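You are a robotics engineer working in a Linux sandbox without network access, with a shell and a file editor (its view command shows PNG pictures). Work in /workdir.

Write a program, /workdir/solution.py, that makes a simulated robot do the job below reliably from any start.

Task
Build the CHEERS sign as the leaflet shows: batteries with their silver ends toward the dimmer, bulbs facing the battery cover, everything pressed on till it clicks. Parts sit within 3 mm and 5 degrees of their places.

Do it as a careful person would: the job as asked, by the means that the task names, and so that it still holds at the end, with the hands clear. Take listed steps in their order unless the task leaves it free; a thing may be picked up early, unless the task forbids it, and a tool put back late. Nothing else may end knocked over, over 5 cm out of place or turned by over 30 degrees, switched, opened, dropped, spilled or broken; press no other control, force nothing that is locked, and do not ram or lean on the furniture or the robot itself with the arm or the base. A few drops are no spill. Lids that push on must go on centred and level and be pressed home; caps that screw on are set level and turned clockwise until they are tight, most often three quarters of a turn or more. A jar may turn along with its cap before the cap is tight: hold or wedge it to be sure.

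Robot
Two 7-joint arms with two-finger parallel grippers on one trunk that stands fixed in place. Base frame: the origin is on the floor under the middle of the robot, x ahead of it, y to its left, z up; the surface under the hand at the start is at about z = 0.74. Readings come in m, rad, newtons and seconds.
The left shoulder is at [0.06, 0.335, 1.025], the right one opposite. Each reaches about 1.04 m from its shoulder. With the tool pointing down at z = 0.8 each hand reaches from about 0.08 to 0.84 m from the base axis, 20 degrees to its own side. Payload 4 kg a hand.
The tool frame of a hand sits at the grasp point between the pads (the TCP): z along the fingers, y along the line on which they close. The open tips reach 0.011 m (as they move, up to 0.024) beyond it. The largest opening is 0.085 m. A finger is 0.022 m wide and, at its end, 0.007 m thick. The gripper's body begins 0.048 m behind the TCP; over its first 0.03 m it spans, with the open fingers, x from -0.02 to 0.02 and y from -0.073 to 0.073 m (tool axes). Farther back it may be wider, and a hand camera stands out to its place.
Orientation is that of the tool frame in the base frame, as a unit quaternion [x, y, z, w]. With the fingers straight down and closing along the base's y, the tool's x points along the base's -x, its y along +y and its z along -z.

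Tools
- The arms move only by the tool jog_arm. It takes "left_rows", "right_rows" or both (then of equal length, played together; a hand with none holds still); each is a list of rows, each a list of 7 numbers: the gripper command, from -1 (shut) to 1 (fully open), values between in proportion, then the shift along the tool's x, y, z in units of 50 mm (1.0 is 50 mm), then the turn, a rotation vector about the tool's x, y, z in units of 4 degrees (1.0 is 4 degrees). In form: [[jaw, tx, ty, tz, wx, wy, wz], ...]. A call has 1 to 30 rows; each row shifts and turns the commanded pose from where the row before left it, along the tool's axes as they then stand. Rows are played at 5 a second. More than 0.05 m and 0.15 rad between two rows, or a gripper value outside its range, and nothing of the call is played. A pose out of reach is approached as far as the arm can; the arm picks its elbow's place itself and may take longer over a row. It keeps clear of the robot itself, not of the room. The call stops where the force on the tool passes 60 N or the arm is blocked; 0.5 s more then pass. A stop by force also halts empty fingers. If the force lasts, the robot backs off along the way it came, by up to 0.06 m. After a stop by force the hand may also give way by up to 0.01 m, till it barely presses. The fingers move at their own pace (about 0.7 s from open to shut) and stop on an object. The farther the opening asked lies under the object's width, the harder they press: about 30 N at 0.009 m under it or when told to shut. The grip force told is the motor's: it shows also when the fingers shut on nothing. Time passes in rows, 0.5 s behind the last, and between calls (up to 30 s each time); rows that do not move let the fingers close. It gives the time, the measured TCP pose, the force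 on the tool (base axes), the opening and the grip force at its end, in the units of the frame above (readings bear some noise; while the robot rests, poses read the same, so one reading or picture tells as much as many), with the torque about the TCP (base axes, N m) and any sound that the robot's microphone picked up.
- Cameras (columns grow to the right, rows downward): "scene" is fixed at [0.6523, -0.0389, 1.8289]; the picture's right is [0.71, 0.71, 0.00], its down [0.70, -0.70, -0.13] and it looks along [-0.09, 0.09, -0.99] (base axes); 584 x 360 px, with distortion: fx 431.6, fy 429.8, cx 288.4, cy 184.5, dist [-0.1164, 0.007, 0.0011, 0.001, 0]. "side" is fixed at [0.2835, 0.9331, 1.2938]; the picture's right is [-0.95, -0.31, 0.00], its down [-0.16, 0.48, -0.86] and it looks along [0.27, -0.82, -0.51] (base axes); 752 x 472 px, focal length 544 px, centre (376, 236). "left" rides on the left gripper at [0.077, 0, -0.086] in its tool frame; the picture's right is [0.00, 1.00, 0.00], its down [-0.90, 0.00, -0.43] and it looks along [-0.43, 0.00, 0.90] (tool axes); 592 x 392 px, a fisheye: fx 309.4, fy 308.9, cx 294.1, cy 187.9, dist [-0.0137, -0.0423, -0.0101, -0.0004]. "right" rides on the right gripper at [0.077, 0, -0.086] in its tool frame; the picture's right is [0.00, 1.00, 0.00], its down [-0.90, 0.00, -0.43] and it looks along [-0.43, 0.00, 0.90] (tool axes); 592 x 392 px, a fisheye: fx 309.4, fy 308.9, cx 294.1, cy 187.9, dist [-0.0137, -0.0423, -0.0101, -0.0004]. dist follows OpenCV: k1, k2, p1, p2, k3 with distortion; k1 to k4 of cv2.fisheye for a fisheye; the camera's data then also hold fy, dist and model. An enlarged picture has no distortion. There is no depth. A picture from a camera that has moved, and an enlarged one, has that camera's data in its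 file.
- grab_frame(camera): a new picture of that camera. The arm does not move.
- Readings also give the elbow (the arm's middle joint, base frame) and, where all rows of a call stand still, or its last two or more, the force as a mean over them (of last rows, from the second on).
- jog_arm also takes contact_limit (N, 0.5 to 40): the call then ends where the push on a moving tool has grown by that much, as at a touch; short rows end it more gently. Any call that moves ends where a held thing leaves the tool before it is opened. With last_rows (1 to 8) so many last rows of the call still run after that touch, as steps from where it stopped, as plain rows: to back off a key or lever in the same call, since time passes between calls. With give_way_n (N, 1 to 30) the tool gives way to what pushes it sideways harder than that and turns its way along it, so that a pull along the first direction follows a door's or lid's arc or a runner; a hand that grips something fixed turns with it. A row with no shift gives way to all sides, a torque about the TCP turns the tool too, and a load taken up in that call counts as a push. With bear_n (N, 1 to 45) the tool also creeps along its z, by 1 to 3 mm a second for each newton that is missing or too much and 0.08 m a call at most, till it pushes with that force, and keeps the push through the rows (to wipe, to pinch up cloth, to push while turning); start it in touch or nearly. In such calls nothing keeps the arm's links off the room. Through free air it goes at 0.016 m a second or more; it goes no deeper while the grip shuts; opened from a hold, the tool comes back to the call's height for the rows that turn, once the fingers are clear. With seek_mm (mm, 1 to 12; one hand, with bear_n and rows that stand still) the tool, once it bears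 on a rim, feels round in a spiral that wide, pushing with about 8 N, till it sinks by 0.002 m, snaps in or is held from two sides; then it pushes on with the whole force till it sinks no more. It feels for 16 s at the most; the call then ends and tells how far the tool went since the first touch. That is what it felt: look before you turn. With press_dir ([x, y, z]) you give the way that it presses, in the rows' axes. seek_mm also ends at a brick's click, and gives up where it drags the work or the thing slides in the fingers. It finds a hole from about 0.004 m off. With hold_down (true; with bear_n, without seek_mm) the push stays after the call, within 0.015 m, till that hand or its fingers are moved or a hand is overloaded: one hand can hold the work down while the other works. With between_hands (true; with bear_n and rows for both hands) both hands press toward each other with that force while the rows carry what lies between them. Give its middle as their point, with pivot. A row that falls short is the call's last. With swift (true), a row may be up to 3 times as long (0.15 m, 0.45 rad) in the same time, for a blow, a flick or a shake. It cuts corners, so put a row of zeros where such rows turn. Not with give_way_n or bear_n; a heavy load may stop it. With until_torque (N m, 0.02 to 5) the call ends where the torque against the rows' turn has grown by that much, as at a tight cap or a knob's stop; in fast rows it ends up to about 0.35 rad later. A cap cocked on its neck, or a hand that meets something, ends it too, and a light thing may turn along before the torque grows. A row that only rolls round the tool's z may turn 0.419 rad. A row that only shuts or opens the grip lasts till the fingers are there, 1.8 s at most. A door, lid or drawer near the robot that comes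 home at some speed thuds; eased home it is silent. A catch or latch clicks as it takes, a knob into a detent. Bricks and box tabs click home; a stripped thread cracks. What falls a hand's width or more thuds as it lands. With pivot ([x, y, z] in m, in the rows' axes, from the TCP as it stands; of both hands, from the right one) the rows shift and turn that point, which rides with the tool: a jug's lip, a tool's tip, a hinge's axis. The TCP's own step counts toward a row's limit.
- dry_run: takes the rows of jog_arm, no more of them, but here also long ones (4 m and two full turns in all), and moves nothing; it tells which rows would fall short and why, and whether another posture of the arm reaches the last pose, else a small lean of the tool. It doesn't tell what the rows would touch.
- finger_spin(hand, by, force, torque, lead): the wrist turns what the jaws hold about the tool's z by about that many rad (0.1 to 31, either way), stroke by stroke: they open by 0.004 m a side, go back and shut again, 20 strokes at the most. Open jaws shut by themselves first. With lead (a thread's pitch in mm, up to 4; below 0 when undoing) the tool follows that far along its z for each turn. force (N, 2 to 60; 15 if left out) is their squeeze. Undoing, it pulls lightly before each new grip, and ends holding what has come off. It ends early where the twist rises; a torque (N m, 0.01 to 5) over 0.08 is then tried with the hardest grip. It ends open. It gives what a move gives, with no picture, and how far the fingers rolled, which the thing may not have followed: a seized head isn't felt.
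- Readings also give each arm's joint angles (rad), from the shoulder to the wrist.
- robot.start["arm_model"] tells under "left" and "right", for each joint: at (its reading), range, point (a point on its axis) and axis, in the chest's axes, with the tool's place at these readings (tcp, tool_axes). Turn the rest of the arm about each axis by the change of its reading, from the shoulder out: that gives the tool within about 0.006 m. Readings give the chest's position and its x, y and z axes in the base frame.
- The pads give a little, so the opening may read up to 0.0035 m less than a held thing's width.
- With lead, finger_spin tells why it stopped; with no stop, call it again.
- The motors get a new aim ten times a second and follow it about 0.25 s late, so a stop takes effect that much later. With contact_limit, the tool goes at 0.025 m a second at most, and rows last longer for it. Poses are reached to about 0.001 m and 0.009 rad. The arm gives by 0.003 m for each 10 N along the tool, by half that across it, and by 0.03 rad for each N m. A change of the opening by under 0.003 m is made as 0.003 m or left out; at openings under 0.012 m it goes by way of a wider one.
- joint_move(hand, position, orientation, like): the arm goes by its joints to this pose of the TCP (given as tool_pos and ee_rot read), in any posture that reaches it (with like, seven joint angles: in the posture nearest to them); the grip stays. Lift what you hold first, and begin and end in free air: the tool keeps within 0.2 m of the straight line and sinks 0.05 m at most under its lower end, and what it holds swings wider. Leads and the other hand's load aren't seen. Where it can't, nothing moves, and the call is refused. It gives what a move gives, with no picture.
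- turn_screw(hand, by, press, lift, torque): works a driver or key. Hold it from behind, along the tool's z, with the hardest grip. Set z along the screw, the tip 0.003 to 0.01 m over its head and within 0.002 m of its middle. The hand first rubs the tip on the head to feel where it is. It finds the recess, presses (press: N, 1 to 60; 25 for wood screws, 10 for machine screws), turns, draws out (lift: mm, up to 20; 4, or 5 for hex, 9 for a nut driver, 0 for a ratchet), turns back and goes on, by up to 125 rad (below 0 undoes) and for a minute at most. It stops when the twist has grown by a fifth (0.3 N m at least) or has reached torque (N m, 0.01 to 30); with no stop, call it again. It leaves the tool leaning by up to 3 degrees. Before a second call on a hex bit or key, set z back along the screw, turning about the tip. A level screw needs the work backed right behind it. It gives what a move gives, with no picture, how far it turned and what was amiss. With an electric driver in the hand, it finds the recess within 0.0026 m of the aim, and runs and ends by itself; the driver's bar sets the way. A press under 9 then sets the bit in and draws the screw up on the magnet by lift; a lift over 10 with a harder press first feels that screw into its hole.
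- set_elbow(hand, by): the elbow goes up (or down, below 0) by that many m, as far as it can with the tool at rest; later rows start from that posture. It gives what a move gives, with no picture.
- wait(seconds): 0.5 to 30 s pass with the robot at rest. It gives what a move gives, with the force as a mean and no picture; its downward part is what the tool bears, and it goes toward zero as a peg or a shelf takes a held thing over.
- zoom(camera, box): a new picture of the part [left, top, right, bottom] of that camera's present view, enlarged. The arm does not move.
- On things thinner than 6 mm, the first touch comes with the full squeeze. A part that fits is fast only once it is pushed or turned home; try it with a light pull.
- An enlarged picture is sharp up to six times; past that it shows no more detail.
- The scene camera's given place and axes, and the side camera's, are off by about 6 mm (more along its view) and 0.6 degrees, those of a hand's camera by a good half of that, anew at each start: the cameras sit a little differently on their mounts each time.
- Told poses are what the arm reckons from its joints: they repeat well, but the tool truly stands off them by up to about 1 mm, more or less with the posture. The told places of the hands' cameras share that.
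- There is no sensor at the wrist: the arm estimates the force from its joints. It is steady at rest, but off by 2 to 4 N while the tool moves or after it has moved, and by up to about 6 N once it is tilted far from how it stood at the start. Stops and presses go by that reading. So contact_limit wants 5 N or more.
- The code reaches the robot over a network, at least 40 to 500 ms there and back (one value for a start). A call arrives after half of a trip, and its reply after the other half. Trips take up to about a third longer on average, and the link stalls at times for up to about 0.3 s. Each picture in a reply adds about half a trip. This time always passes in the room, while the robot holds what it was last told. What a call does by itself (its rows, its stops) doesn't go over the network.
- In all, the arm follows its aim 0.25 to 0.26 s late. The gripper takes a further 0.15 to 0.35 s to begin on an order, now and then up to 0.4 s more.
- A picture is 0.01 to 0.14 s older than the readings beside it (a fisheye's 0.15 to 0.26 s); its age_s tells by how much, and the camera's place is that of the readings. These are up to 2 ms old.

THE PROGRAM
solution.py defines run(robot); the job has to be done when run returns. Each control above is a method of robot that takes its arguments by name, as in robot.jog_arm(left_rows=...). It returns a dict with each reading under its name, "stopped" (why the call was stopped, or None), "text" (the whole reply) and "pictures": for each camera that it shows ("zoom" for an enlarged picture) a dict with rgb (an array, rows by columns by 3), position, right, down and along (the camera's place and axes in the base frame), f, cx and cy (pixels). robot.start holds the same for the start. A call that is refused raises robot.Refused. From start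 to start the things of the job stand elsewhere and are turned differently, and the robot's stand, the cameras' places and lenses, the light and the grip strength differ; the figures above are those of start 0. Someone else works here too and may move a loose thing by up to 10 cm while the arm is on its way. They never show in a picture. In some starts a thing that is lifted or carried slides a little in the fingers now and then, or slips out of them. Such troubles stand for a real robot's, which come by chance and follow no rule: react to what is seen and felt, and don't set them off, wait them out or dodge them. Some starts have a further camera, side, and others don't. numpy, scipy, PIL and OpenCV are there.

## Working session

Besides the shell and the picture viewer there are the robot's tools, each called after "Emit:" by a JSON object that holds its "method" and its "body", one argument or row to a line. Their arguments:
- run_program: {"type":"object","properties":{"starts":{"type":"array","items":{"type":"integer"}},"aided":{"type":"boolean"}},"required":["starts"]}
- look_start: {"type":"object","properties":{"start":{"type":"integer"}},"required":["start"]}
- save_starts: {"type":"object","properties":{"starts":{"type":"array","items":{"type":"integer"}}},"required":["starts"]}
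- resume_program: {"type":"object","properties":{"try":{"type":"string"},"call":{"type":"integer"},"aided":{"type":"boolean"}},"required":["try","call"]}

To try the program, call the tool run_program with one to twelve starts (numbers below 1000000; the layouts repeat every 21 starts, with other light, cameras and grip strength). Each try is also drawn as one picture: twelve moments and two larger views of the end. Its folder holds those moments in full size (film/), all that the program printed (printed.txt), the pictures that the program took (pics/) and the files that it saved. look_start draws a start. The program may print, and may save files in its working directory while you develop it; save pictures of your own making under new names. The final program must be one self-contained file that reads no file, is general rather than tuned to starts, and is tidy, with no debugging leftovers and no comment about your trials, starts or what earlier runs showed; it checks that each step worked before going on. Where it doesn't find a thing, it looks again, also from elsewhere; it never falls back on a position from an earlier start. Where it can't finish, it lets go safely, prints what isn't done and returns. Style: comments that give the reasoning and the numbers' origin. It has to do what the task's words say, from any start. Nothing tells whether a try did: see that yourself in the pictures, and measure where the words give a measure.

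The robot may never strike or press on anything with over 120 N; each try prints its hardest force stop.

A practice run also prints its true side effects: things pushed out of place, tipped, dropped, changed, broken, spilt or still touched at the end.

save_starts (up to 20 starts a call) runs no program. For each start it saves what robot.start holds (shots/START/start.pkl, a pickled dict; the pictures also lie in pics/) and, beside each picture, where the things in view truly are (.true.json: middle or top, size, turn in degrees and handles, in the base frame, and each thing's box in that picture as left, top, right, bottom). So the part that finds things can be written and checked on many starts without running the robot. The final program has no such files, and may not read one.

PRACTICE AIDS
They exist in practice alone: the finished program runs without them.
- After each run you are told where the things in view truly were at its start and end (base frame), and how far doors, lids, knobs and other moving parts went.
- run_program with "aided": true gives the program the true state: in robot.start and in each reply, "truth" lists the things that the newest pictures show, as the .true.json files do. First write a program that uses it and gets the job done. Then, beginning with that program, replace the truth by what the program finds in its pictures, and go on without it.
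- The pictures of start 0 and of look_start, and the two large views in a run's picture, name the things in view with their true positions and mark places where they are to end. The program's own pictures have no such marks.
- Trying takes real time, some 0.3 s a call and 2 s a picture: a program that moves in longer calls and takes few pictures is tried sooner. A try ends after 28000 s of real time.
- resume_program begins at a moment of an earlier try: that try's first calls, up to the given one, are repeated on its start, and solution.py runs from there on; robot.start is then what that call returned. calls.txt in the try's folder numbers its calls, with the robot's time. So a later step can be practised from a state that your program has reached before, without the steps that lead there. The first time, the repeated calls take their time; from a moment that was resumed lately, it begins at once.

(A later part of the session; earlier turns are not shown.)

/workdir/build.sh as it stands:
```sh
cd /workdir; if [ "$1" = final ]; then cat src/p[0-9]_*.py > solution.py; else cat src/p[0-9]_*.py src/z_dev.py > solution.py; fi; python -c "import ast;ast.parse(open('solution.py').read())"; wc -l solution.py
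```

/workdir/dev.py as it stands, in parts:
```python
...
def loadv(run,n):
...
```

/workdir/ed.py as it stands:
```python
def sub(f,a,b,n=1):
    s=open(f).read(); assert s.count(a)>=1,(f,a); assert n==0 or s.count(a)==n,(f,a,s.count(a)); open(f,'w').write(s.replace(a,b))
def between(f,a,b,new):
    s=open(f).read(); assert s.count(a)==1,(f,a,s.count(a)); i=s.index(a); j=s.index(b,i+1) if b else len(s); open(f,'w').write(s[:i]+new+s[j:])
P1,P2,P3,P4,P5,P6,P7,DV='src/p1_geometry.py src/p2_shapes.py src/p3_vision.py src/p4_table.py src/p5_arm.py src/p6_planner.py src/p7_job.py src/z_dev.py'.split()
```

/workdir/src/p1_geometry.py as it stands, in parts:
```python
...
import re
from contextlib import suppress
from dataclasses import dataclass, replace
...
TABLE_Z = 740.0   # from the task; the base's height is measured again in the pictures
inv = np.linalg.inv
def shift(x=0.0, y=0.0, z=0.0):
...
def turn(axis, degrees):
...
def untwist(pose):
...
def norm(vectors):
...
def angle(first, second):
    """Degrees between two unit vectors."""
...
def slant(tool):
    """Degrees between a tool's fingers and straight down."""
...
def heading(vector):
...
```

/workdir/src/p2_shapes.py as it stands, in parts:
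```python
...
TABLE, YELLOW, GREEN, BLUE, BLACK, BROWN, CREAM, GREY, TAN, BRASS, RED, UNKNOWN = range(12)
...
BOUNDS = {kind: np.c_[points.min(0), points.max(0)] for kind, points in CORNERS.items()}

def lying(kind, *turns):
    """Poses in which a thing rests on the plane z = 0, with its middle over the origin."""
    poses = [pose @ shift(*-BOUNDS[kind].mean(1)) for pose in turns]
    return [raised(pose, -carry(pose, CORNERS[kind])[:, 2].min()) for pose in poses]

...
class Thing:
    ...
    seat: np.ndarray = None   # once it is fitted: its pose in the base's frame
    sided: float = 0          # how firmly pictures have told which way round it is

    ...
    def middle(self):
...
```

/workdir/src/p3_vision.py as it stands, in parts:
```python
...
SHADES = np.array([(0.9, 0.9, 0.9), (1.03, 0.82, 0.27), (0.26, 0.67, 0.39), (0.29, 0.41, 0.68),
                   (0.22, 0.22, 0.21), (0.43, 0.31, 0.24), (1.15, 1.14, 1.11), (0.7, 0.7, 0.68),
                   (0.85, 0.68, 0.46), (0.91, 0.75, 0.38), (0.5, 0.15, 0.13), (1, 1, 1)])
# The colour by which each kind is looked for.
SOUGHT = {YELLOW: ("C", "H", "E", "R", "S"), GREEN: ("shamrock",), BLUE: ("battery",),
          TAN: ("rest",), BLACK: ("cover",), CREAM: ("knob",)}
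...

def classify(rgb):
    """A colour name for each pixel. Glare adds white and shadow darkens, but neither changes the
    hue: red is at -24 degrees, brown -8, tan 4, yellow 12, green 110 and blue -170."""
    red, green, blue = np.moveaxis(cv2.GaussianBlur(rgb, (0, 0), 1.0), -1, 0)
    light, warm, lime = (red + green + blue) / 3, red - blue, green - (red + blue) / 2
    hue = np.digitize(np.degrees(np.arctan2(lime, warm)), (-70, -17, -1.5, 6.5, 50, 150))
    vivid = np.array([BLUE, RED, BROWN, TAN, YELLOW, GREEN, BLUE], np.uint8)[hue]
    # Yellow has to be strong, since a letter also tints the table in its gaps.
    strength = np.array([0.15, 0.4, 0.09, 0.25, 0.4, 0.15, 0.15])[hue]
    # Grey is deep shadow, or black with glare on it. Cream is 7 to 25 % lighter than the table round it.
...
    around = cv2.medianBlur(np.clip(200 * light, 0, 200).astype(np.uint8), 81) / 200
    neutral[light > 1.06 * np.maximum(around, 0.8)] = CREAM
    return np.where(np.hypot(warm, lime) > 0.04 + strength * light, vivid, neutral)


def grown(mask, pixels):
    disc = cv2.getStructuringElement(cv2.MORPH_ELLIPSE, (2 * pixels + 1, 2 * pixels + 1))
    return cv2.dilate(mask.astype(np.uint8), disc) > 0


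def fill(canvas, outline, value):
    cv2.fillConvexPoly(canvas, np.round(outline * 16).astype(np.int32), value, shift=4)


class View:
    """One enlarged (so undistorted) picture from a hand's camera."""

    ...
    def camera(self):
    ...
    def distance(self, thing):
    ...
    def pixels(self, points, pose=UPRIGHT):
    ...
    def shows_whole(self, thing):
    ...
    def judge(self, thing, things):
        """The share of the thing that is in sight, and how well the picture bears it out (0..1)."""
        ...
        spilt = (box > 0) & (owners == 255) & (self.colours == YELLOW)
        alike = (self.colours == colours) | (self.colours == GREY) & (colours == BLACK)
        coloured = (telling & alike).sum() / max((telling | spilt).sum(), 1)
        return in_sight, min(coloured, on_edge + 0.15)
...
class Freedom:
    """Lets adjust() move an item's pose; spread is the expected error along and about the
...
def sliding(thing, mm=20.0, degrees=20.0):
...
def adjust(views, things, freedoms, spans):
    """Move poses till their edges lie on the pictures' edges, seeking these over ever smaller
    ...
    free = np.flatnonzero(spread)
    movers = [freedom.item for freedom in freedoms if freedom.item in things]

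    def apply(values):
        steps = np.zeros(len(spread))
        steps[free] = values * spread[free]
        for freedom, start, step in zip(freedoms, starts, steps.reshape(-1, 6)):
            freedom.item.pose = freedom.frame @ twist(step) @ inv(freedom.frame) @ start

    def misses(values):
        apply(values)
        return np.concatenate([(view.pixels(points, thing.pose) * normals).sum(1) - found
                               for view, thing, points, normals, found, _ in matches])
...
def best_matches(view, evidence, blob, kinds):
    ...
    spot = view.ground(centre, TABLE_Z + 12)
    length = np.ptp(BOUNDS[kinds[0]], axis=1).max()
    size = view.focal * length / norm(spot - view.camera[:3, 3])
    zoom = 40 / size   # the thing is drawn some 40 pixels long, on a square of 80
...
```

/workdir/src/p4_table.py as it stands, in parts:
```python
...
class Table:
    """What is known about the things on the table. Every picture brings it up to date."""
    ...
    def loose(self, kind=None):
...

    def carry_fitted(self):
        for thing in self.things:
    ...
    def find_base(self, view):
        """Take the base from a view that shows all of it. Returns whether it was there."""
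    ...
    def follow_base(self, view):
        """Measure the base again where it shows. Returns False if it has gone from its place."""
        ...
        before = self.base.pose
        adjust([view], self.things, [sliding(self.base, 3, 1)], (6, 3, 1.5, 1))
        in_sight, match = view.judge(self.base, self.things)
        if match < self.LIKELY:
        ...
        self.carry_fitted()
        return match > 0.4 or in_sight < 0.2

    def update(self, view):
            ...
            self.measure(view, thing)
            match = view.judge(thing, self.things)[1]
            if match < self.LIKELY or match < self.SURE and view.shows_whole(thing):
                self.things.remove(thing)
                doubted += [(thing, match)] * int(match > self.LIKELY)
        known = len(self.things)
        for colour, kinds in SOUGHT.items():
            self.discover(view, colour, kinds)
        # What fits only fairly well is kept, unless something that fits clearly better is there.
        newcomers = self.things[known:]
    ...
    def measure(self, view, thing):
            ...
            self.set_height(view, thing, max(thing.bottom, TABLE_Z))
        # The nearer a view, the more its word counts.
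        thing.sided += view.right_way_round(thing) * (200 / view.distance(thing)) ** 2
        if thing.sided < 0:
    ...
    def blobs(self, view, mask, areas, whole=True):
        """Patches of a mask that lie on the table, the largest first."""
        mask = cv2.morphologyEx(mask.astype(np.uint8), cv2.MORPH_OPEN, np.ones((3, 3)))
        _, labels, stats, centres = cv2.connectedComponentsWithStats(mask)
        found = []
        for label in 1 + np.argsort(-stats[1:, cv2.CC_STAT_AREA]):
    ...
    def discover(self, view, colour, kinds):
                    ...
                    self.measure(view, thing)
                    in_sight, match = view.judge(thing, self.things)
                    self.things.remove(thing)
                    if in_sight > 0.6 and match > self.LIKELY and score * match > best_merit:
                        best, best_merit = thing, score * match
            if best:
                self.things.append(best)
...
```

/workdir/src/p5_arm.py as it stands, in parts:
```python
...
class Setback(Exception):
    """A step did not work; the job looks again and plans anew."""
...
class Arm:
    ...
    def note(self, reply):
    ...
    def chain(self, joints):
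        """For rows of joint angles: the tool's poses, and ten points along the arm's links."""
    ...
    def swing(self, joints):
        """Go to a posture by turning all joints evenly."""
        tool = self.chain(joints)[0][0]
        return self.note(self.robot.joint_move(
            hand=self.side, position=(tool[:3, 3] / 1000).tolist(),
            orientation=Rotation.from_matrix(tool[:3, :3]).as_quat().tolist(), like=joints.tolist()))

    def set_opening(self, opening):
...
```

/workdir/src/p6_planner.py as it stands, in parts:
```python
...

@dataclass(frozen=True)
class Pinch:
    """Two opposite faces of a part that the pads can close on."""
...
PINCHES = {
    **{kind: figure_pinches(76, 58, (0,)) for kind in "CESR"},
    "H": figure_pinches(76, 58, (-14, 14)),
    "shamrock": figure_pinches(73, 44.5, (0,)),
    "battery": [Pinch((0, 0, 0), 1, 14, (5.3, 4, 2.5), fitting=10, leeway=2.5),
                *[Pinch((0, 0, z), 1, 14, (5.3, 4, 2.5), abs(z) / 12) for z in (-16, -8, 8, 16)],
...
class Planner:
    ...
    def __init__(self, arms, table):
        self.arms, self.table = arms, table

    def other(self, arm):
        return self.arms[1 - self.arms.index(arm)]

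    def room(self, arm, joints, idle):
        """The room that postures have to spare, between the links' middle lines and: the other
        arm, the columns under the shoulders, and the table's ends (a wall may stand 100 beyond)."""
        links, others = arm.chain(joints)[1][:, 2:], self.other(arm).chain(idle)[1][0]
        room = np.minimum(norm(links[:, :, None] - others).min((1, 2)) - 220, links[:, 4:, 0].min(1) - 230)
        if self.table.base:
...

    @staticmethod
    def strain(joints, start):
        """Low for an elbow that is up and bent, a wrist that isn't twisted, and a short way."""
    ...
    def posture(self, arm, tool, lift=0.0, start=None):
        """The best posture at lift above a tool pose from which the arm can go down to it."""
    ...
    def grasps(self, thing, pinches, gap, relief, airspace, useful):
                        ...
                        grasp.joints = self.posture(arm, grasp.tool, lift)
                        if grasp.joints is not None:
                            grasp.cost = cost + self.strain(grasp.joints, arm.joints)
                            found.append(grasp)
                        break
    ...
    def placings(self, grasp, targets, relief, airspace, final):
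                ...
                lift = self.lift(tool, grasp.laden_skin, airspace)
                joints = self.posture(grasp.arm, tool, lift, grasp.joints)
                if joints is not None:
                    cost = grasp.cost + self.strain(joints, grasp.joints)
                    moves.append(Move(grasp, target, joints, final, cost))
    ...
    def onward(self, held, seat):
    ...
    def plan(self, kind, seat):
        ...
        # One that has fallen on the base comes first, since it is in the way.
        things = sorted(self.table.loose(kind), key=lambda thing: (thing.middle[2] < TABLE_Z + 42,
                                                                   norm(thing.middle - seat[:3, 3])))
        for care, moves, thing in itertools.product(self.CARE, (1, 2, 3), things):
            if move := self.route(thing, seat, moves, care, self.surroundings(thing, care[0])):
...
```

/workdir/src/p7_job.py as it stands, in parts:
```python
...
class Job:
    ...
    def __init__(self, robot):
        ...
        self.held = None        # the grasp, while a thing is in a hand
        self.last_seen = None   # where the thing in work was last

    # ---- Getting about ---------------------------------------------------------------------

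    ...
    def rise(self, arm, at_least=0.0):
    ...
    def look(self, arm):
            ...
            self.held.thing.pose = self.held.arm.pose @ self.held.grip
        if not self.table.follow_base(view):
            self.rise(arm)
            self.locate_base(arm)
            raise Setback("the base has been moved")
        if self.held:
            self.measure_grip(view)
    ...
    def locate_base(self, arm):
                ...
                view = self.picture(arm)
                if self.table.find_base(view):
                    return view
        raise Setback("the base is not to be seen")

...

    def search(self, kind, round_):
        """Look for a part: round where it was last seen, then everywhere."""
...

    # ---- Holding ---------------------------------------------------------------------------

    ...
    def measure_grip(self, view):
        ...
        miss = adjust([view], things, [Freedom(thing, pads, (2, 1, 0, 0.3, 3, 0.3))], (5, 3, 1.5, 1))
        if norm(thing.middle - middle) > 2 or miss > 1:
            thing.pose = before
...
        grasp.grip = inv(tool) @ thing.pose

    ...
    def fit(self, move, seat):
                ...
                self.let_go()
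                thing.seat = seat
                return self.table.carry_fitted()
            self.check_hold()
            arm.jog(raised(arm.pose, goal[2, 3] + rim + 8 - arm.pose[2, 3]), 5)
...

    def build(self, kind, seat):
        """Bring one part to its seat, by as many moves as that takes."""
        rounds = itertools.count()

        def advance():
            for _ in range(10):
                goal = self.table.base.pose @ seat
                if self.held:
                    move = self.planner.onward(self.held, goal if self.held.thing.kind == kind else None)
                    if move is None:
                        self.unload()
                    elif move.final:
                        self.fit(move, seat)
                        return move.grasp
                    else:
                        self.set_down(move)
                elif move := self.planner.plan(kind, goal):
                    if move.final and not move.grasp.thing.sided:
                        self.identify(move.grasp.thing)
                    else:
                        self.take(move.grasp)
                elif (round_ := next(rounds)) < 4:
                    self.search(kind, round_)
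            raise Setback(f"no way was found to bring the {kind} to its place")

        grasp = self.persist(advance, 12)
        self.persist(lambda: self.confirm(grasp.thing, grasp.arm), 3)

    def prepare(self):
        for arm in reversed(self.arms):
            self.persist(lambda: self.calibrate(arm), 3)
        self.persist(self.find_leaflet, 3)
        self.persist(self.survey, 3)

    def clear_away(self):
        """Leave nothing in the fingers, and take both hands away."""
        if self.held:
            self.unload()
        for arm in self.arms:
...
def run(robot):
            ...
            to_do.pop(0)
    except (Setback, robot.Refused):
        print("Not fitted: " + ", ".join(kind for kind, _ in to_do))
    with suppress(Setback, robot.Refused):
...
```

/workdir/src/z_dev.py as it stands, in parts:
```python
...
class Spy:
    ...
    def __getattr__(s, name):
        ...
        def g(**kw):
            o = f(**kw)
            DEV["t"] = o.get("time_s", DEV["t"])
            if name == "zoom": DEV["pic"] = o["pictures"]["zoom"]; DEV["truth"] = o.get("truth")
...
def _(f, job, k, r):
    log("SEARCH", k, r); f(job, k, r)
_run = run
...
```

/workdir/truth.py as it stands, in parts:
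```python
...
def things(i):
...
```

View /workdir/v/a.png

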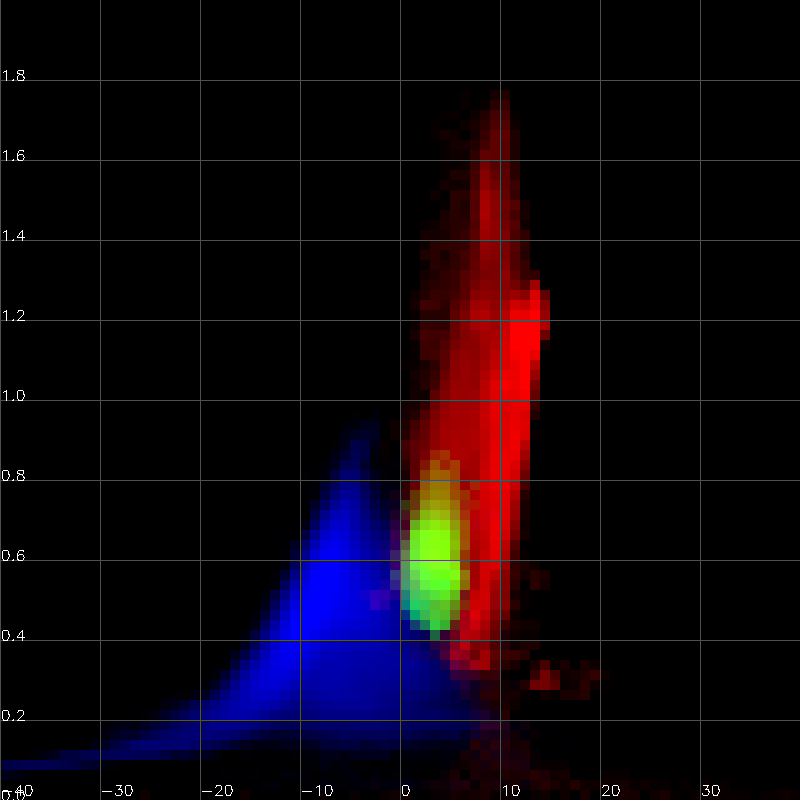

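```bash
cd /workdir && export OMP_NUM_THREADS=1 && python - <<'E'
from ed import *
between(P3,'def classify(rgb):','def grown(','''def classify(rgb):
    """A colour name for each pixel. Glare adds white and shadow darkens, but neither changes the
    hue much: red is at -24 degrees, brown -8, tan 4, yellow 12, green 110 and blue -170."""
    red, green, blue = np.moveaxis(cv2.GaussianBlur(rgb, (0, 0), 1.0), -1, 0)
    light, warm, lime = (red + green + blue) / 3, red - blue, green - (red + blue) / 2
    hue = np.digitize(np.degrees(np.arctan2(lime, warm)), (-70, -17, -1.5, 6.5, 50, 150))
    chroma = np.hypot(warm, lime)
    # Wood is never as saturated as a letter: its chroma stays under 0.85 of its lightness.
    vivid = np.array([[BLUE, BROWN, BROWN, TAN, YELLOW, GREEN, BLUE],
                      [BLUE, RED, BROWN, YELLOW, YELLOW, GREEN, BLUE]], np.uint8)[1 * (chroma > 0.85 * light), hue]
    # Yellow has to be strong, since a letter also tints the table in its gaps. Glare may halve
    # that over a whole face; so does the blur along an edge, but only a few pixels wide.
    needed = 0.04 + light * np.array([0.15, 0.09, 0.09, 0.25, 0.4, 0.15, 0.15])[hue]
    washed = opened(np.isin(vivid, (YELLOW, GREEN)) & (light > 0.75) & (abs(chroma / needed - 0.85) < 0.3), 5)
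    # Grey is deep shadow, or black with glare on it. Cream is 7 to 25 % lighter than the table round it.
    neutral = np.array([BLACK, GREY, TABLE], np.uint8)[np.digitize(light, (0.36, 0.62))]
    around = cv2.medianBlur(np.clip(200 * light, 0, 200).astype(np.uint8), 81) / 200
    neutral[light > 1.06 * np.maximum(around, 0.8)] = CREAM
    return np.where((chroma > needed) | washed, vivid, neutral)


def opened(mask, pixels):
    """A mask without its parts that are thinner than so many pixels."""
    return cv2.morphologyEx(mask.astype(np.uint8), cv2.MORPH_OPEN, np.ones((pixels, pixels))) > 0


''')
sub(P4,'''        mask = cv2.morphologyEx(mask.astype(np.uint8), cv2.MORPH_OPEN, np.ones((3, 3)))
        _, labels, stats, centres = cv2.connectedComponentsWithStats(mask)
''','''        _, labels, stats, centres = cv2.connectedComponentsWithStats(opened(mask, 3).astype(np.uint8))
''')
sub(P3,'''        alike = (self.colours == colours) | (self.colours == GREY) & (colours == BLACK)
        coloured = (telling & alike).sum()''','''        coloured = (telling & LOOKALIKES[colours, self.colours]).sum()''')
sub(P3,'''# The colour by which each kind''','''# What a colour (the row) may pass for in glare or in deep shadow.
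LOOKALIKES = np.eye(len(SHADES), dtype=bool)
LOOKALIKES[BLACK, GREY] = LOOKALIKES[YELLOW, TAN] = LOOKALIKES[BROWN, [BLACK, GREY, TAN]] = True
# The colour by which each kind''')
sub(P3,'''    movers = [freedom.item for freedom in freedoms if freedom.item in things]
''','''    movers = [freedom.item for freedom in freedoms if freedom.item in things]
    riders = [(thing, base) for base in movers if base.kind == "base"
              for thing in things if thing.seat is not None]
    movers += [thing for thing, _ in riders]
''')
sub(P3,'''@ inv(freedom.frame) @ start

''','''@ inv(freedom.frame) @ start
        for thing, base in riders:
            thing.pose = base.pose @ thing.seat

''')
sub(P4,'''        adjust([view], self.things, [sliding(self.base, 3, 1)], (6, 3, 1.5, 1))
''','''        adjust([view], self.things, [sliding(self.base, 4, 1)], (9, 5, 3, 1.5, 1))
''')
sub(P4,'''    def carry_fitted(self):''','''    def fix(self, thing, seat):
        """From now on a part rides with the base. The batteries vanish under their cover."""
        thing.seat = seat
        if thing.kind == "cover":
            self.things = [other for other in self.things if other.kind != "battery"]
        self.carry_fitted()

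    def carry_fitted(self):''')
sub(P7,'''                thing.seat = seat
                return self.table.carry_fitted()
''','''                return self.table.fix(thing, seat)
''')
between(P4,'        # What fits only fairly well is kept','    @staticmethod','''        # What fits only fairly well is kept, unless something that fits clearly better has been found
        # in its place, in a view that can tell the two apart.
        newcomers = self.things[known:]
        for thing, match in doubted:
            rivals = [new for new in newcomers if new in self.things
                      and norm(new.middle - thing.middle) < 0.6 * min(LENGTHS[new.kind], LENGTHS[thing.kind])]
            if not any((rival.sided or not thing.sided) and view.judge(rival, self.things)[1] > match + 0.05
                       for rival in rivals):
                self.things = [other for other in self.things if other not in rivals] + [thing]

''')
sub(P2,'''

def lying(kind''','''LENGTHS = {kind: np.ptp(bounds, axis=1).max() for kind, bounds in BOUNDS.items()}


def lying(kind''')
sub(P3,'''    length = np.ptp(BOUNDS[kinds[0]], axis=1).max()
    size = view.focal * length / norm''','''    size = view.focal * LENGTHS[kinds[0]] / norm''')
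E
cat > tb.py <<'E'
from dev import *
for run in sys.argv[1:]:
    N=len(glob.glob(f'runs/{run}/v*.pkl')); rows=[]; t0=time.time()
    for n in range(11,N+1):
        v=loadv(run,n); tb=Table(); tb.things=v.things; tb.base=[t for t in v.things if t.kind=='base'][0]
        if v.d['held']: i,g,m=v.d['held']; v.things[i].pose=v.d['tool']@g
        if any(t.kind=='cover' and t.seat is not None for t in v.things): tb.things=[t for t in v.things if t.kind!='battery']
        if n==11: true=shift(*np.round((tb.base.pose[:2,3]-(5,0))/50)*50+(5,0),740)@turn('z',-90)
        if v.judge(tb.base,tb.things)[0]<.08 or v.distance(tb.base)>600: continue
        b=tb.base.pose; ok=tb.follow_base(v); j=v.judge(tb.base,tb.things); e=untwist(inv(true)@tb.base.pose)
        rows.append((*j,*e[[0,1,5]]))
        if not ok or j[1]<.7 or abs(e[:2]).max()>3.5: print(run,n,ok,'%.2f %.2f'%j,e[[0,1,5]],'held' if v.d['held'] else '','dir %.0f'%angle(v.camera[:3,2],(0,0,-1)))
    rows=np.array(rows); print(run,len(rows),'match pct',np.percentile(rows[:,1],(5,25,50)),'rms',np.sqrt((rows[:,2:]**2).mean(0)),'%.1f s/view'%((time.time()-t0)/N))
E
(python tb.py 013_start4 013_start0 013_start2 > v/a.txt 2>&1 & python tb.py 013_start5 013_start1 013_start3 > v/b.txt 2>&1; wait); cat v/a.txt v/b.txt
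```

```text
013_start4 13 True 0.29 0.95 [-1.2   4.96  0.68]  dir 5
013_start4 26 True 0.08 0.92 [-3.29  5.06  0.35] held dir 25
013_start4 39 False 0.44 0.28 [0.35 0.16 0.44]  dir 58
013_start4 41 False 0.43 0.39 [-0.27 -0.48  0.24]  dir 58
013_start4 43 True 0.11 1.00 [3.54 4.78 0.41]  dir 26
013_start4 49 True 0.12 1.00 [2.38 4.08 0.45]  dir 26
013_start4 54 True 0.47 0.82 [-4.45  0.34 -0.04] held dir 33
013_start4 55 True 0.11 1.00 [-1.08  5.85  0.47]  dir 26
013_start4 61 True 0.11 1.00 [-0.67  5.67  0.43]  dir 26
013_start4 69 True 0.09 1.00 [-0.83  5.3   0.37]  dir 26
013_start4 74 True 0.37 0.61 [2.07 2.49 0.45]  dir 59
013_start4 76 True 0.11 1.00 [-0.25  4.07  0.35]  dir 26
013_start4 88 True 0.15 0.65 [ 0.37 -1.21  0.67]  dir 58
013_start4 66 match pct [0.69 0.95 0.97] rms [1.19 2.11 0.4 ] 0.2 s/view
013_start0 17 True 0.19 0.64 [-0.15  0.34  0.08]  dir 25
013_start0 25 match pct [0.85 0.96 0.97] rms [0.37 0.57 0.18] 0.1 s/view
013_start2 39 True 0.13 0.99 [0.43 3.59 0.42] held dir 33
013_start2 45 match pct [0.95 0.98 0.98] rms [1.08 1.31 0.24] 0.2 s/view
013_start5 25 True 0.13 0.68 [1.01 0.39 0.6 ]  dir 17
013_start5 40 True 0.21 0.98 [ 1.35  4.62 -0.04] held dir 34
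013_start5 48 True 0.18 0.99 [1.69 5.01 0.25] held dir 33
013_start5 57 True 0.09 1.00 [-0.1   4.63  0.07]  dir 25
013_start5 63 True 0.11 1.00 [ 4.14  3.05 -0.  ]  dir 25
013_start5 83 True 0.10 0.15 [-0.92 -1.51  0.06] held dir 42
013_start5 63 match pct [0.89 0.97 0.98] rms [1.1  1.57 0.2 ] 0.2 s/view
013_start1 61 True 0.37 0.62 [ 1.04  1.08 -0.13]  dir 59
013_start1 39 match pct [0.93 0.97 0.98] rms [1.08 1.33 0.09] 0.2 s/view
013_start3 22 match pct [0.94 0.96 0.98] rms [0.62 0.4  0.12] 0.1 s/view
```

```bash
cd /workdir && export OMP_NUM_THREADS=1 && grep calibrated runs/013_start*/log.txt | cut -c1-140; cat > te.py <<'E'
from dev import *
for run in sys.argv[1:]:
    N=len(glob.glob(f'runs/{run}/v*.pkl'))
    for n in range(17,N+1):
        v=loadv(run,n); th=v.things
        if v.d['held']: continue
        T=v.d['truth']; T=T['things'] if isinstance(T,dict) else T
        for t in th:
            if t.seat is None and t.kind in PINCHES and v.distance(t)<230 and v.shows_whole(t):
                adjust([v],th,[sliding(t)],(6,3,1.5,1))
                c=min(T,key=lambda x:norm(np.array(x['centre'])*1000-t.middle)); e=t.middle-np.array(c['centre'])*1000
                print(run[-6:],n,v.d['side'][0],t.kind[:5].ljust(5),'err',e[:2].round(1),'yaw %4.0f slant %2.0f'%(heading(v.tool[:3,0]),slant(v.tool)),'at',t.middle[:2].round())
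E
python te.py 013_start4
```

```text
runs/013_start0/log.txt:[  46.2] calibrated right [ 3.47 -0.29 -3.51  0.04  0.11  0.36] base [555.  150.2 762.5] yaw -90.0 up [0. 0. 1.]
runs/013_start0/log.txt:[  78.8] calibrated left [ 1.42  2.9  -6.8   0.22 -0.01 -0.16] base [555.2 150.2 762.5] yaw -89.9 up [0. 0. 1.]
runs/013_start1/log.txt:[  47.3] calibrated right [ 1.58  3.49  4.95  0.02  0.   -0.21] base [555.  100.  762.5] yaw -89.9 up [0. 0. 1.]
runs/013_start1/log.txt:[  80.7] calibrated left [-2.94  1.79 -9.34  0.3  -0.   -0.05] base [553.7  99.1 762.5] yaw -90.0 up [0. 0. 1.]
runs/013_start2/log.txt:[  48.8] calibrated right [-0.05 -1.52 -9.23 -0.11 -0.06  0.08] base [555.  150.1 762.5] yaw -89.9 up [0. 0. 1.]
runs/013_start2/log.txt:[  84.9] calibrated left [-4.28  0.27 -3.99 -0.09 -0.02 -0.24] base [554.9 149.7 762.5] yaw -89.7 up [0. 0. 1.]
runs/013_start3/log.txt:[  47.9] calibrated right [ 1.91  2.89 -0.95  0.18  0.42  0.16] base [555.1 100.2 762.5] yaw -90.0 up [0. 0. 1.]
runs/013_start3/log.txt:[  80.8] calibrated left [ 0.8   1.2   0.14  0.03 -0.03  0.14] base [554.8 100.3 762.5] yaw -90.1 up [0. 0. 1.]
runs/013_start4/log.txt:[  46.3] calibrated right [ 2.    0.75  2.91  0.13 -0.22 -0.1 ] base [604.4 150.6 762.5] yaw -89.9 up [0. 0. 1.]
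runs/013_start4/log.txt:[  83.4] calibrated left [-2.97  2.21 -5.59 -0.26  0.02 -0.39] base [606.7 149.9 762.5] yaw -89.6 up [0. 0. 1.]
runs/013_start5/log.txt:[  48.0] calibrated right [ 2.78 -1.85 -2.38  0.1   0.13  0.23] base [655.5  99.8 762.5] yaw -90.2 up [0. 0. 1.]
runs/013_start5/log.txt:[  88.3] calibrated left [ 3.05  2.62  2.81 -0.02 -0.12 -0.1 ] base [654.4 100.4 762.5] yaw -89.8 up [0. 0. 1.]
start4 17 l batte err [ 2.7 -1.5] yaw  -35 slant  0 at [510. 103.]
start4 21 l batte err [ 1.4 -1.3] yaw  104 slant  0 at [640. 418.]
start4 24 l batte err [2.1 0.2] yaw  -90 slant  1 at [681. 196.]
start4 25 l batte err [ 0.9 -0.3] yaw  -34 slant  0 at [680. 196.]
start4 27 l batte err [ 2.4 -1.4] yaw  -30 slant  0 at [455. 145.]
start4 31 l cover err [ 0.3 -0.1] yaw   73 slant 10 at [805. 216.]
start4 35 l knob  err [ 0.7 -0. ] yaw   58 slant  0 at [444.  -0.]
start4 39 r shamr err [-0.6 -0.2] yaw  -89 slant 33 at [723. -68.]
start4 41 r shamr err [-0.7 -0.5] yaw  -89 slant 33 at [723. -68.]
start4 43 l shamr err [ 1.9 -0.2] yaw    0 slant  0 at [458. 191.]
start4 47 r C     err [-0.5 -0. ] yaw  108 slant 33 at [ 524. -114.]
start4 49 l C     err [ 0.4 -0.5] yaw    0 slant  0 at [456. 148.]
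start4 53 l H     err [ 0.8 -0.5] yaw -149 slant 33 at [806. 466.]
start4 55 l H     err [1.4 0.4] yaw    0 slant  0 at [457. 309.]
start4 59 l E     err [ 2.2 -0.6] yaw  -87 slant 33 at [671. 525.]
start4 61 l E     err [ 2.2 -0.5] yaw    0 slant  0 at [457. 309.]
start4 65 r E     err [0.2 0.9] yaw  -35 slant  8 at [ 748. -161.]
start4 67 r E     err [-0.1  0.5] yaw  -30 slant 33 at [457.  30.]
start4 69 l E     err [ 0.4 -0.9] yaw   30 slant  0 at [457. 109.]
start4 74 l R     err [0.  0.5] yaw   86 slant 33 at [518. 443.]
start4 76 l R     err [ 1.2 -0.9] yaw    0 slant  0 at [459. 188.]
start4 80 l S     err [1.4 0. ] yaw   13 slant  8 at [764. 372.]
start4 82 l S     err [ 0.8 -0.2] yaw  179 slant 33 at [804. 341.]
start4 84 r S     err [-1.1 -0. ] yaw   -0 slant  8 at [454. 110.]
start4 88 r shamr err [ 0.1 -0.2] yaw  -56 slant 33 at [ 667. -269.]
start4 90 r shamr err [0.2 0. ] yaw    0 slant  0 at [ 455. -129.]
```

```bash
cd /workdir && export OMP_NUM_THREADS=1 && python - <<'E'
from ed import *
sub(P2,'''    sided: float = 0 ''','''    match: float = 1          # how well the last picture bore it out
    sided: float = 0 ''')
sub(P4,'''            match = view.judge(thing, self.things)[1]
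            if match < self.LIKELY or match < self.SURE and view.shows_whole(thing):
                self.things.remove(thing)
                doubted += [(thing, match)] * int(match > self.LIKELY)
        known = len(self.things)
        for colour, kinds in SOUGHT.items():
            self.discover(view, colour, kinds)
''','''            if thing.match < self.LIKELY:
                self.things.remove(thing)
            elif thing.match < self.SURE and view.shows_whole(thing):
                self.things.remove(thing)
                doubted.append(thing)
        known = len(self.things)
        for colour, kinds in SOUGHT.items():
            # The kit has one knob and one cover, and light and shade can mimic both.
            if colour not in (CREAM, BLACK) or not any(thing.kind in kinds and thing.match > 0.75
                                                       for thing in self.things):
                self.discover(view, colour, kinds)
''')
sub(P4,'''        for thing, match in doubted:''','''        for thing in doubted:''')
sub(P4,'''            if not any((rival.sided or not thing.sided) and view.judge(rival, self.things)[1] > match + 0.05
                       for rival in rivals):''','''            if not any(new.match > thing.match + 0.05 and (new.sided or not thing.sided) for new in rivals):''')
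sub(P4,'''        # The nearer a view, the more its word counts.
''','''        thing.match = view.judge(thing, self.things)[1]
        # The nearer a view, the more its word counts.
''')
sub(P4,'''                    in_sight, match = view.judge(thing, self.things)
                    self.things.remove(thing)
                    if in_sight > 0.6 and match > self.LIKELY and score * match > best_merit:
                        best, best_merit = thing, score * match
''','''                    in_sight = view.judge(thing, self.things)[0]
                    self.things.remove(thing)
                    if in_sight > 0.6 and thing.match > self.LIKELY and score * thing.match > best_merit:
                        best, best_merit = thing, score * thing.match
''')
sub(P4,'''        thing.seat = seat
        if thing.kind == "cover":''','''        thing.seat, thing.match = seat, 1
        if thing.kind == "cover":''')
sub(P4,'return match > 0.4 or in_sight < 0.2','return match > 0.5 or in_sight < 0.12')
# planner: variety after setbacks
sub(P6,'''        self.arms, self.table = arms, table

''','''        self.arms, self.table = arms, table
        self.spoilt = []   # tool poses at which something has gone wrong in the present step

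    def aversion(self, tool):
        """A cost that makes a second try differ from the first, and rules out a third alike."""
        alike = sum(norm(tool[:3, 3] - other[:3, 3]) < 15 and np.trace(tool.T[:3, :3] @ other[:3, :3]) > 2.96
                    for other in self.spoilt)   # that trace means 11 degrees
        return 3 * alike if alike < 2 else np.inf

''')
sub(P6,'''                        if grasp.joints is not None:
                            grasp.cost = cost + self.strain(grasp.joints, arm.joints)
''','''                        if grasp.joints is not None and self.aversion(grasp.tool) < np.inf:
                            grasp.cost = cost + self.aversion(grasp.tool) + self.strain(grasp.joints, arm.joints)
''')
sub(P6,'''                joints = self.posture(grasp.arm, tool, lift, grasp.joints)
                if joints is not None:
''','''                joints = self.posture(grasp.arm, tool, lift, grasp.joints)
                if joints is not None and (final or not self.aversion(tool)):
''')
sub(P6,'''        things = sorted(self.table.loose(kind), key=lambda thing: (thing.middle[2] < TABLE_Z + 42,
                                                                   norm(thing.middle - seat[:3, 3])))
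''','''        things = sorted(self.table.loose(kind), key=lambda thing: (
            thing.match < 0.72, thing.bottom < TABLE_Z + 20, norm(thing.middle - seat[:3, 3])))
''')
sub(P5,'''        """Go to a posture by turning all joints evenly."""
        tool = self.chain(joints)[0][0]
        return self.note(self.robot.joint_move(
            hand=self.side, position=(tool[:3, 3] / 1000).tolist(),
            orientation=Rotation.from_matrix(tool[:3, :3]).as_quat().tolist(), like=joints.tolist()))
''','''        """Go to a posture by turning all joints evenly. With a load, joint_move refuses some long
        ways but takes their halves."""
        tool = self.chain(joints)[0][0]
        try:
            return self.note(self.robot.joint_move(
                hand=self.side, position=(tool[:3, 3] / 1000).tolist(),
                orientation=Rotation.from_matrix(tool[:3, :3]).as_quat().tolist(), like=joints.tolist()))
        except self.robot.Refused:
            if abs(joints - self.joints).max() < 0.3:
                raise
        reply = self.swing((self.joints + joints) / 2)
        return reply if reply["stopped"] else self.swing(joints)
''')
sub(P5,'''@dataclass
class Mount''','''class Impasse(Exception):
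    """Nothing is left to try."""


@dataclass
class Mount''')
sub(P7,'''        self.last_seen = None   # where the thing in work was last
''','''        self.last_seen = None   # where the thing in work was last
        self.looks = 0          # since the base was last seen whole
''')
sub(P7,'''        if not self.table.follow_base(view):
            self.rise(arm)
            self.locate_base(arm)
            raise Setback("the base has been moved")
''','''        # Glare can also hide the base, so a view doesn't count against one that has just found it.
        self.looks += 1
        if not self.table.follow_base(view) and self.looks > 3:
            self.rise(arm)
            self.locate_base(arm)
            raise Setback("the base did not look as expected, and has been located anew")
''')
sub(P7,'''                if self.table.find_base(view):
''','''                if self.table.find_base(view):
                    self.looks = 0
''')
between(P7,'    def search(self, kind, round_):','    # ---- Holding','''    def search(self, kind, rounds):
        """Look for a part: round where it was last seen, then everywhere."""
        if self.last_seen is not None:
            point, self.last_seen = np.r_[self.last_seen[:2], TABLE_Z], None
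            for distance, yaw in ((330, 0), (280, 80)):
                self.inspect(point, distance, yaw)
                if self.table.loose(kind):
                    return
        round_ = next(rounds)
        if round_ > 3:
            raise Impasse(f"no {kind} is to be seen where it can be taken")
        self.survey(round_, until=lambda: round_ < 2 and self.table.loose(kind))

''')
sub(P7,'''        if norm(thing.middle - middle) > 2 or miss > 1:
            thing.pose = before
            adjust([view], things, [Freedom(thing, pads, (4, 1, 4, 0.3, 4, 0.3))], (9, 5, 3, 1.5, 1))
''','''        moved, flat = norm(thing.middle - middle) > 2, thing.pose
        if moved or miss > 0.9:
            thing.pose = before
            better = adjust([view], things, [Freedom(thing, pads, (4, 1, 4, 0.3, 4, 0.3))], (9, 5, 3, 1.5, 1))
            if better > (1 if moved else 0.8) * miss:
                thing.pose = flat
''')
between(P7,'    def build(self, kind, seat):','    def prepare(','''    def build(self, kind, seat):
        """Bring one part to its seat, by as many moves as that takes."""
        rounds, self.planner.spoilt = itertools.count(), []

        def advance():
            for _ in range(12):
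                goal = self.table.base.pose @ seat
                if self.held:
                    move = self.planner.onward(self.held, goal if self.held.thing.kind == kind else None)
                    if move is None:
                        self.unload()
                    elif move.final:
                        self.fit(move, seat)
                        return move.grasp
                    else:
                        with self.noting_setbacks(move.target @ inv(move.grasp.grip)):
                            self.set_down(move)
                elif (move := self.planner.plan(kind, goal)) is None:
                    self.search(kind, rounds)
                elif move.final and not move.grasp.thing.sided:
                    self.identify(move.grasp.thing)
                else:
                    with self.noting_setbacks(move.grasp.tool):
                        self.take(move.grasp)
            raise Setback(f"the {kind} comes no nearer to its place")

        grasp = self.persist(advance, 14)
        self.persist(lambda: self.confirm(grasp.thing, grasp.arm), 3)

    @contextmanager
    def noting_setbacks(self, tool):
        try:
            yield
        except (Setback, self.robot.Refused):
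            self.planner.spoilt.append(tool)
            raise

''')
sub(P7,'''    except (Setback, robot.Refused):
        print("Not fitted: " + ", ".join(kind for kind, _ in to_do))''','''    except (Setback, Impasse, robot.Refused) as reason:
        print(f"Giving up, as {reason}. Not done: " + ", ".join(kind for kind, _ in to_do))''')
sub(P1,'import suppress','import contextmanager, suppress')
sub(DV,'log("SEARCH", k, r)','log("SEARCH", k, r)')
sub(DV,'''            o = f(**kw)
''','''            try: o = f(**kw)
            except s.Refused as e: log("      ~ refused", name, str(e)[:100]); raise
''')
E
sh build.sh; (python t7.py "ST[:6]" > v/a.txt 2>&1 & python t7.py "ST[6:]" > v/b.txt 2>&1; wait); cat v/a.txt v/b.txt | grep -v "^    t "; python t3.py "[3]"
```

```text
1812 solution.py
1 True [ 0.17  0.7   0.    0.    0.   -0.26] 0.3
    err max [2.46 2.56] mean [1.17 0.61]
2 True [ 0.07  0.48  0.    0.    0.   -0.08] 0.3
    err max [2.87 1.44] mean [1.53 0.57]
3 True [-0.21 -0.24  0.    0.    0.    0.13] 0.3
    err max [2.01 5.24] mean [0.95 0.73]
4 True [-0.5  -0.09  0.    0.    0.   -0.03] 0.3
    OFF rest [728.98 160.45 743.  ] yaw 87.1 up [0. 0. 1.] true rest [724. 159. 743.] yaw -93.0 up [0. 0. 1.]
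    err max [5.19 3.78] mean [2.18 0.58]
6 True [-0.21  1.9   0.    0.    0.   -0.41] 0.3
    err max [4.25 1.54] mean [2.24 0.54]
7 True [ 0.26  0.25  0.    0.    0.   -0.08] 0.3
    OFF rest [712.03 120.95 743.  ] yaw 84.2 up [0. 0. 1.] true rest [709. 128. 743.] yaw -96.0 up [0. 0. 1.]
    MISS shamrock [ 388.04 -129.97  751.  ] yaw -56.0 up [ 0.    1.   -0.03]
    err max [7.67 1.74] mean [1.46 0.4 ]
8 True [ 0.15  0.07  0.    0.    0.   -0.13] 0.6
    MISS E [ 670. -231.  751.] yaw 62.0 up [ 0.    1.   -0.03]
    err max [4.   5.93] mean [1.58 0.82]
9 True [0.3  0.   0.   0.   0.   0.02] 0.3
    v14 lost rest [665.23 251.28 743.  ] yaw 90.2 up [0. 0. 1.] [1.   0.71]
    MISS R [410. 405. 751.] yaw 78.0 up [ 0.    1.   -0.03]
    err max [1.6  3.12] mean [0.93 0.71]
10 True [ 0.22  1.56  0.    0.    0.   -0.39] 0.2
    OFF knob [735.52 -76.12 748.6 ] yaw 8.1 up [0. 0. 1.] true knob [735.  -75.  748.6] yaw 61.0 up [0. 0. 1.]
    err max [3.86 7.14] mean [1.82 0.89]
11 True [-0.06  0.48  0.    0.    0.   -0.1 ] 0.3
    v14 lost rest [665.05 249.76 743.  ] yaw 90.0 up [0. 0. 1.] [1.   0.77]
    err max [1.99 3.  ] mean [0.94 0.42]
12 True [-0.93  1.37  0.    0.    0.   -0.13] 0.2
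    err max [3.04 3.26] mean [1.4  0.49]
3 bat:L0 bat:L0 bat:R0R0 cov:L0 kno:R0 sha:R1L0 C:R1R1L0 H:L1L1L0 E:L1L1L0 E:R1L1R0 R:L1L1R0 S:L1L1R0 sha:R1L0 | 12s max 0.7 trav 347 legs 81
```

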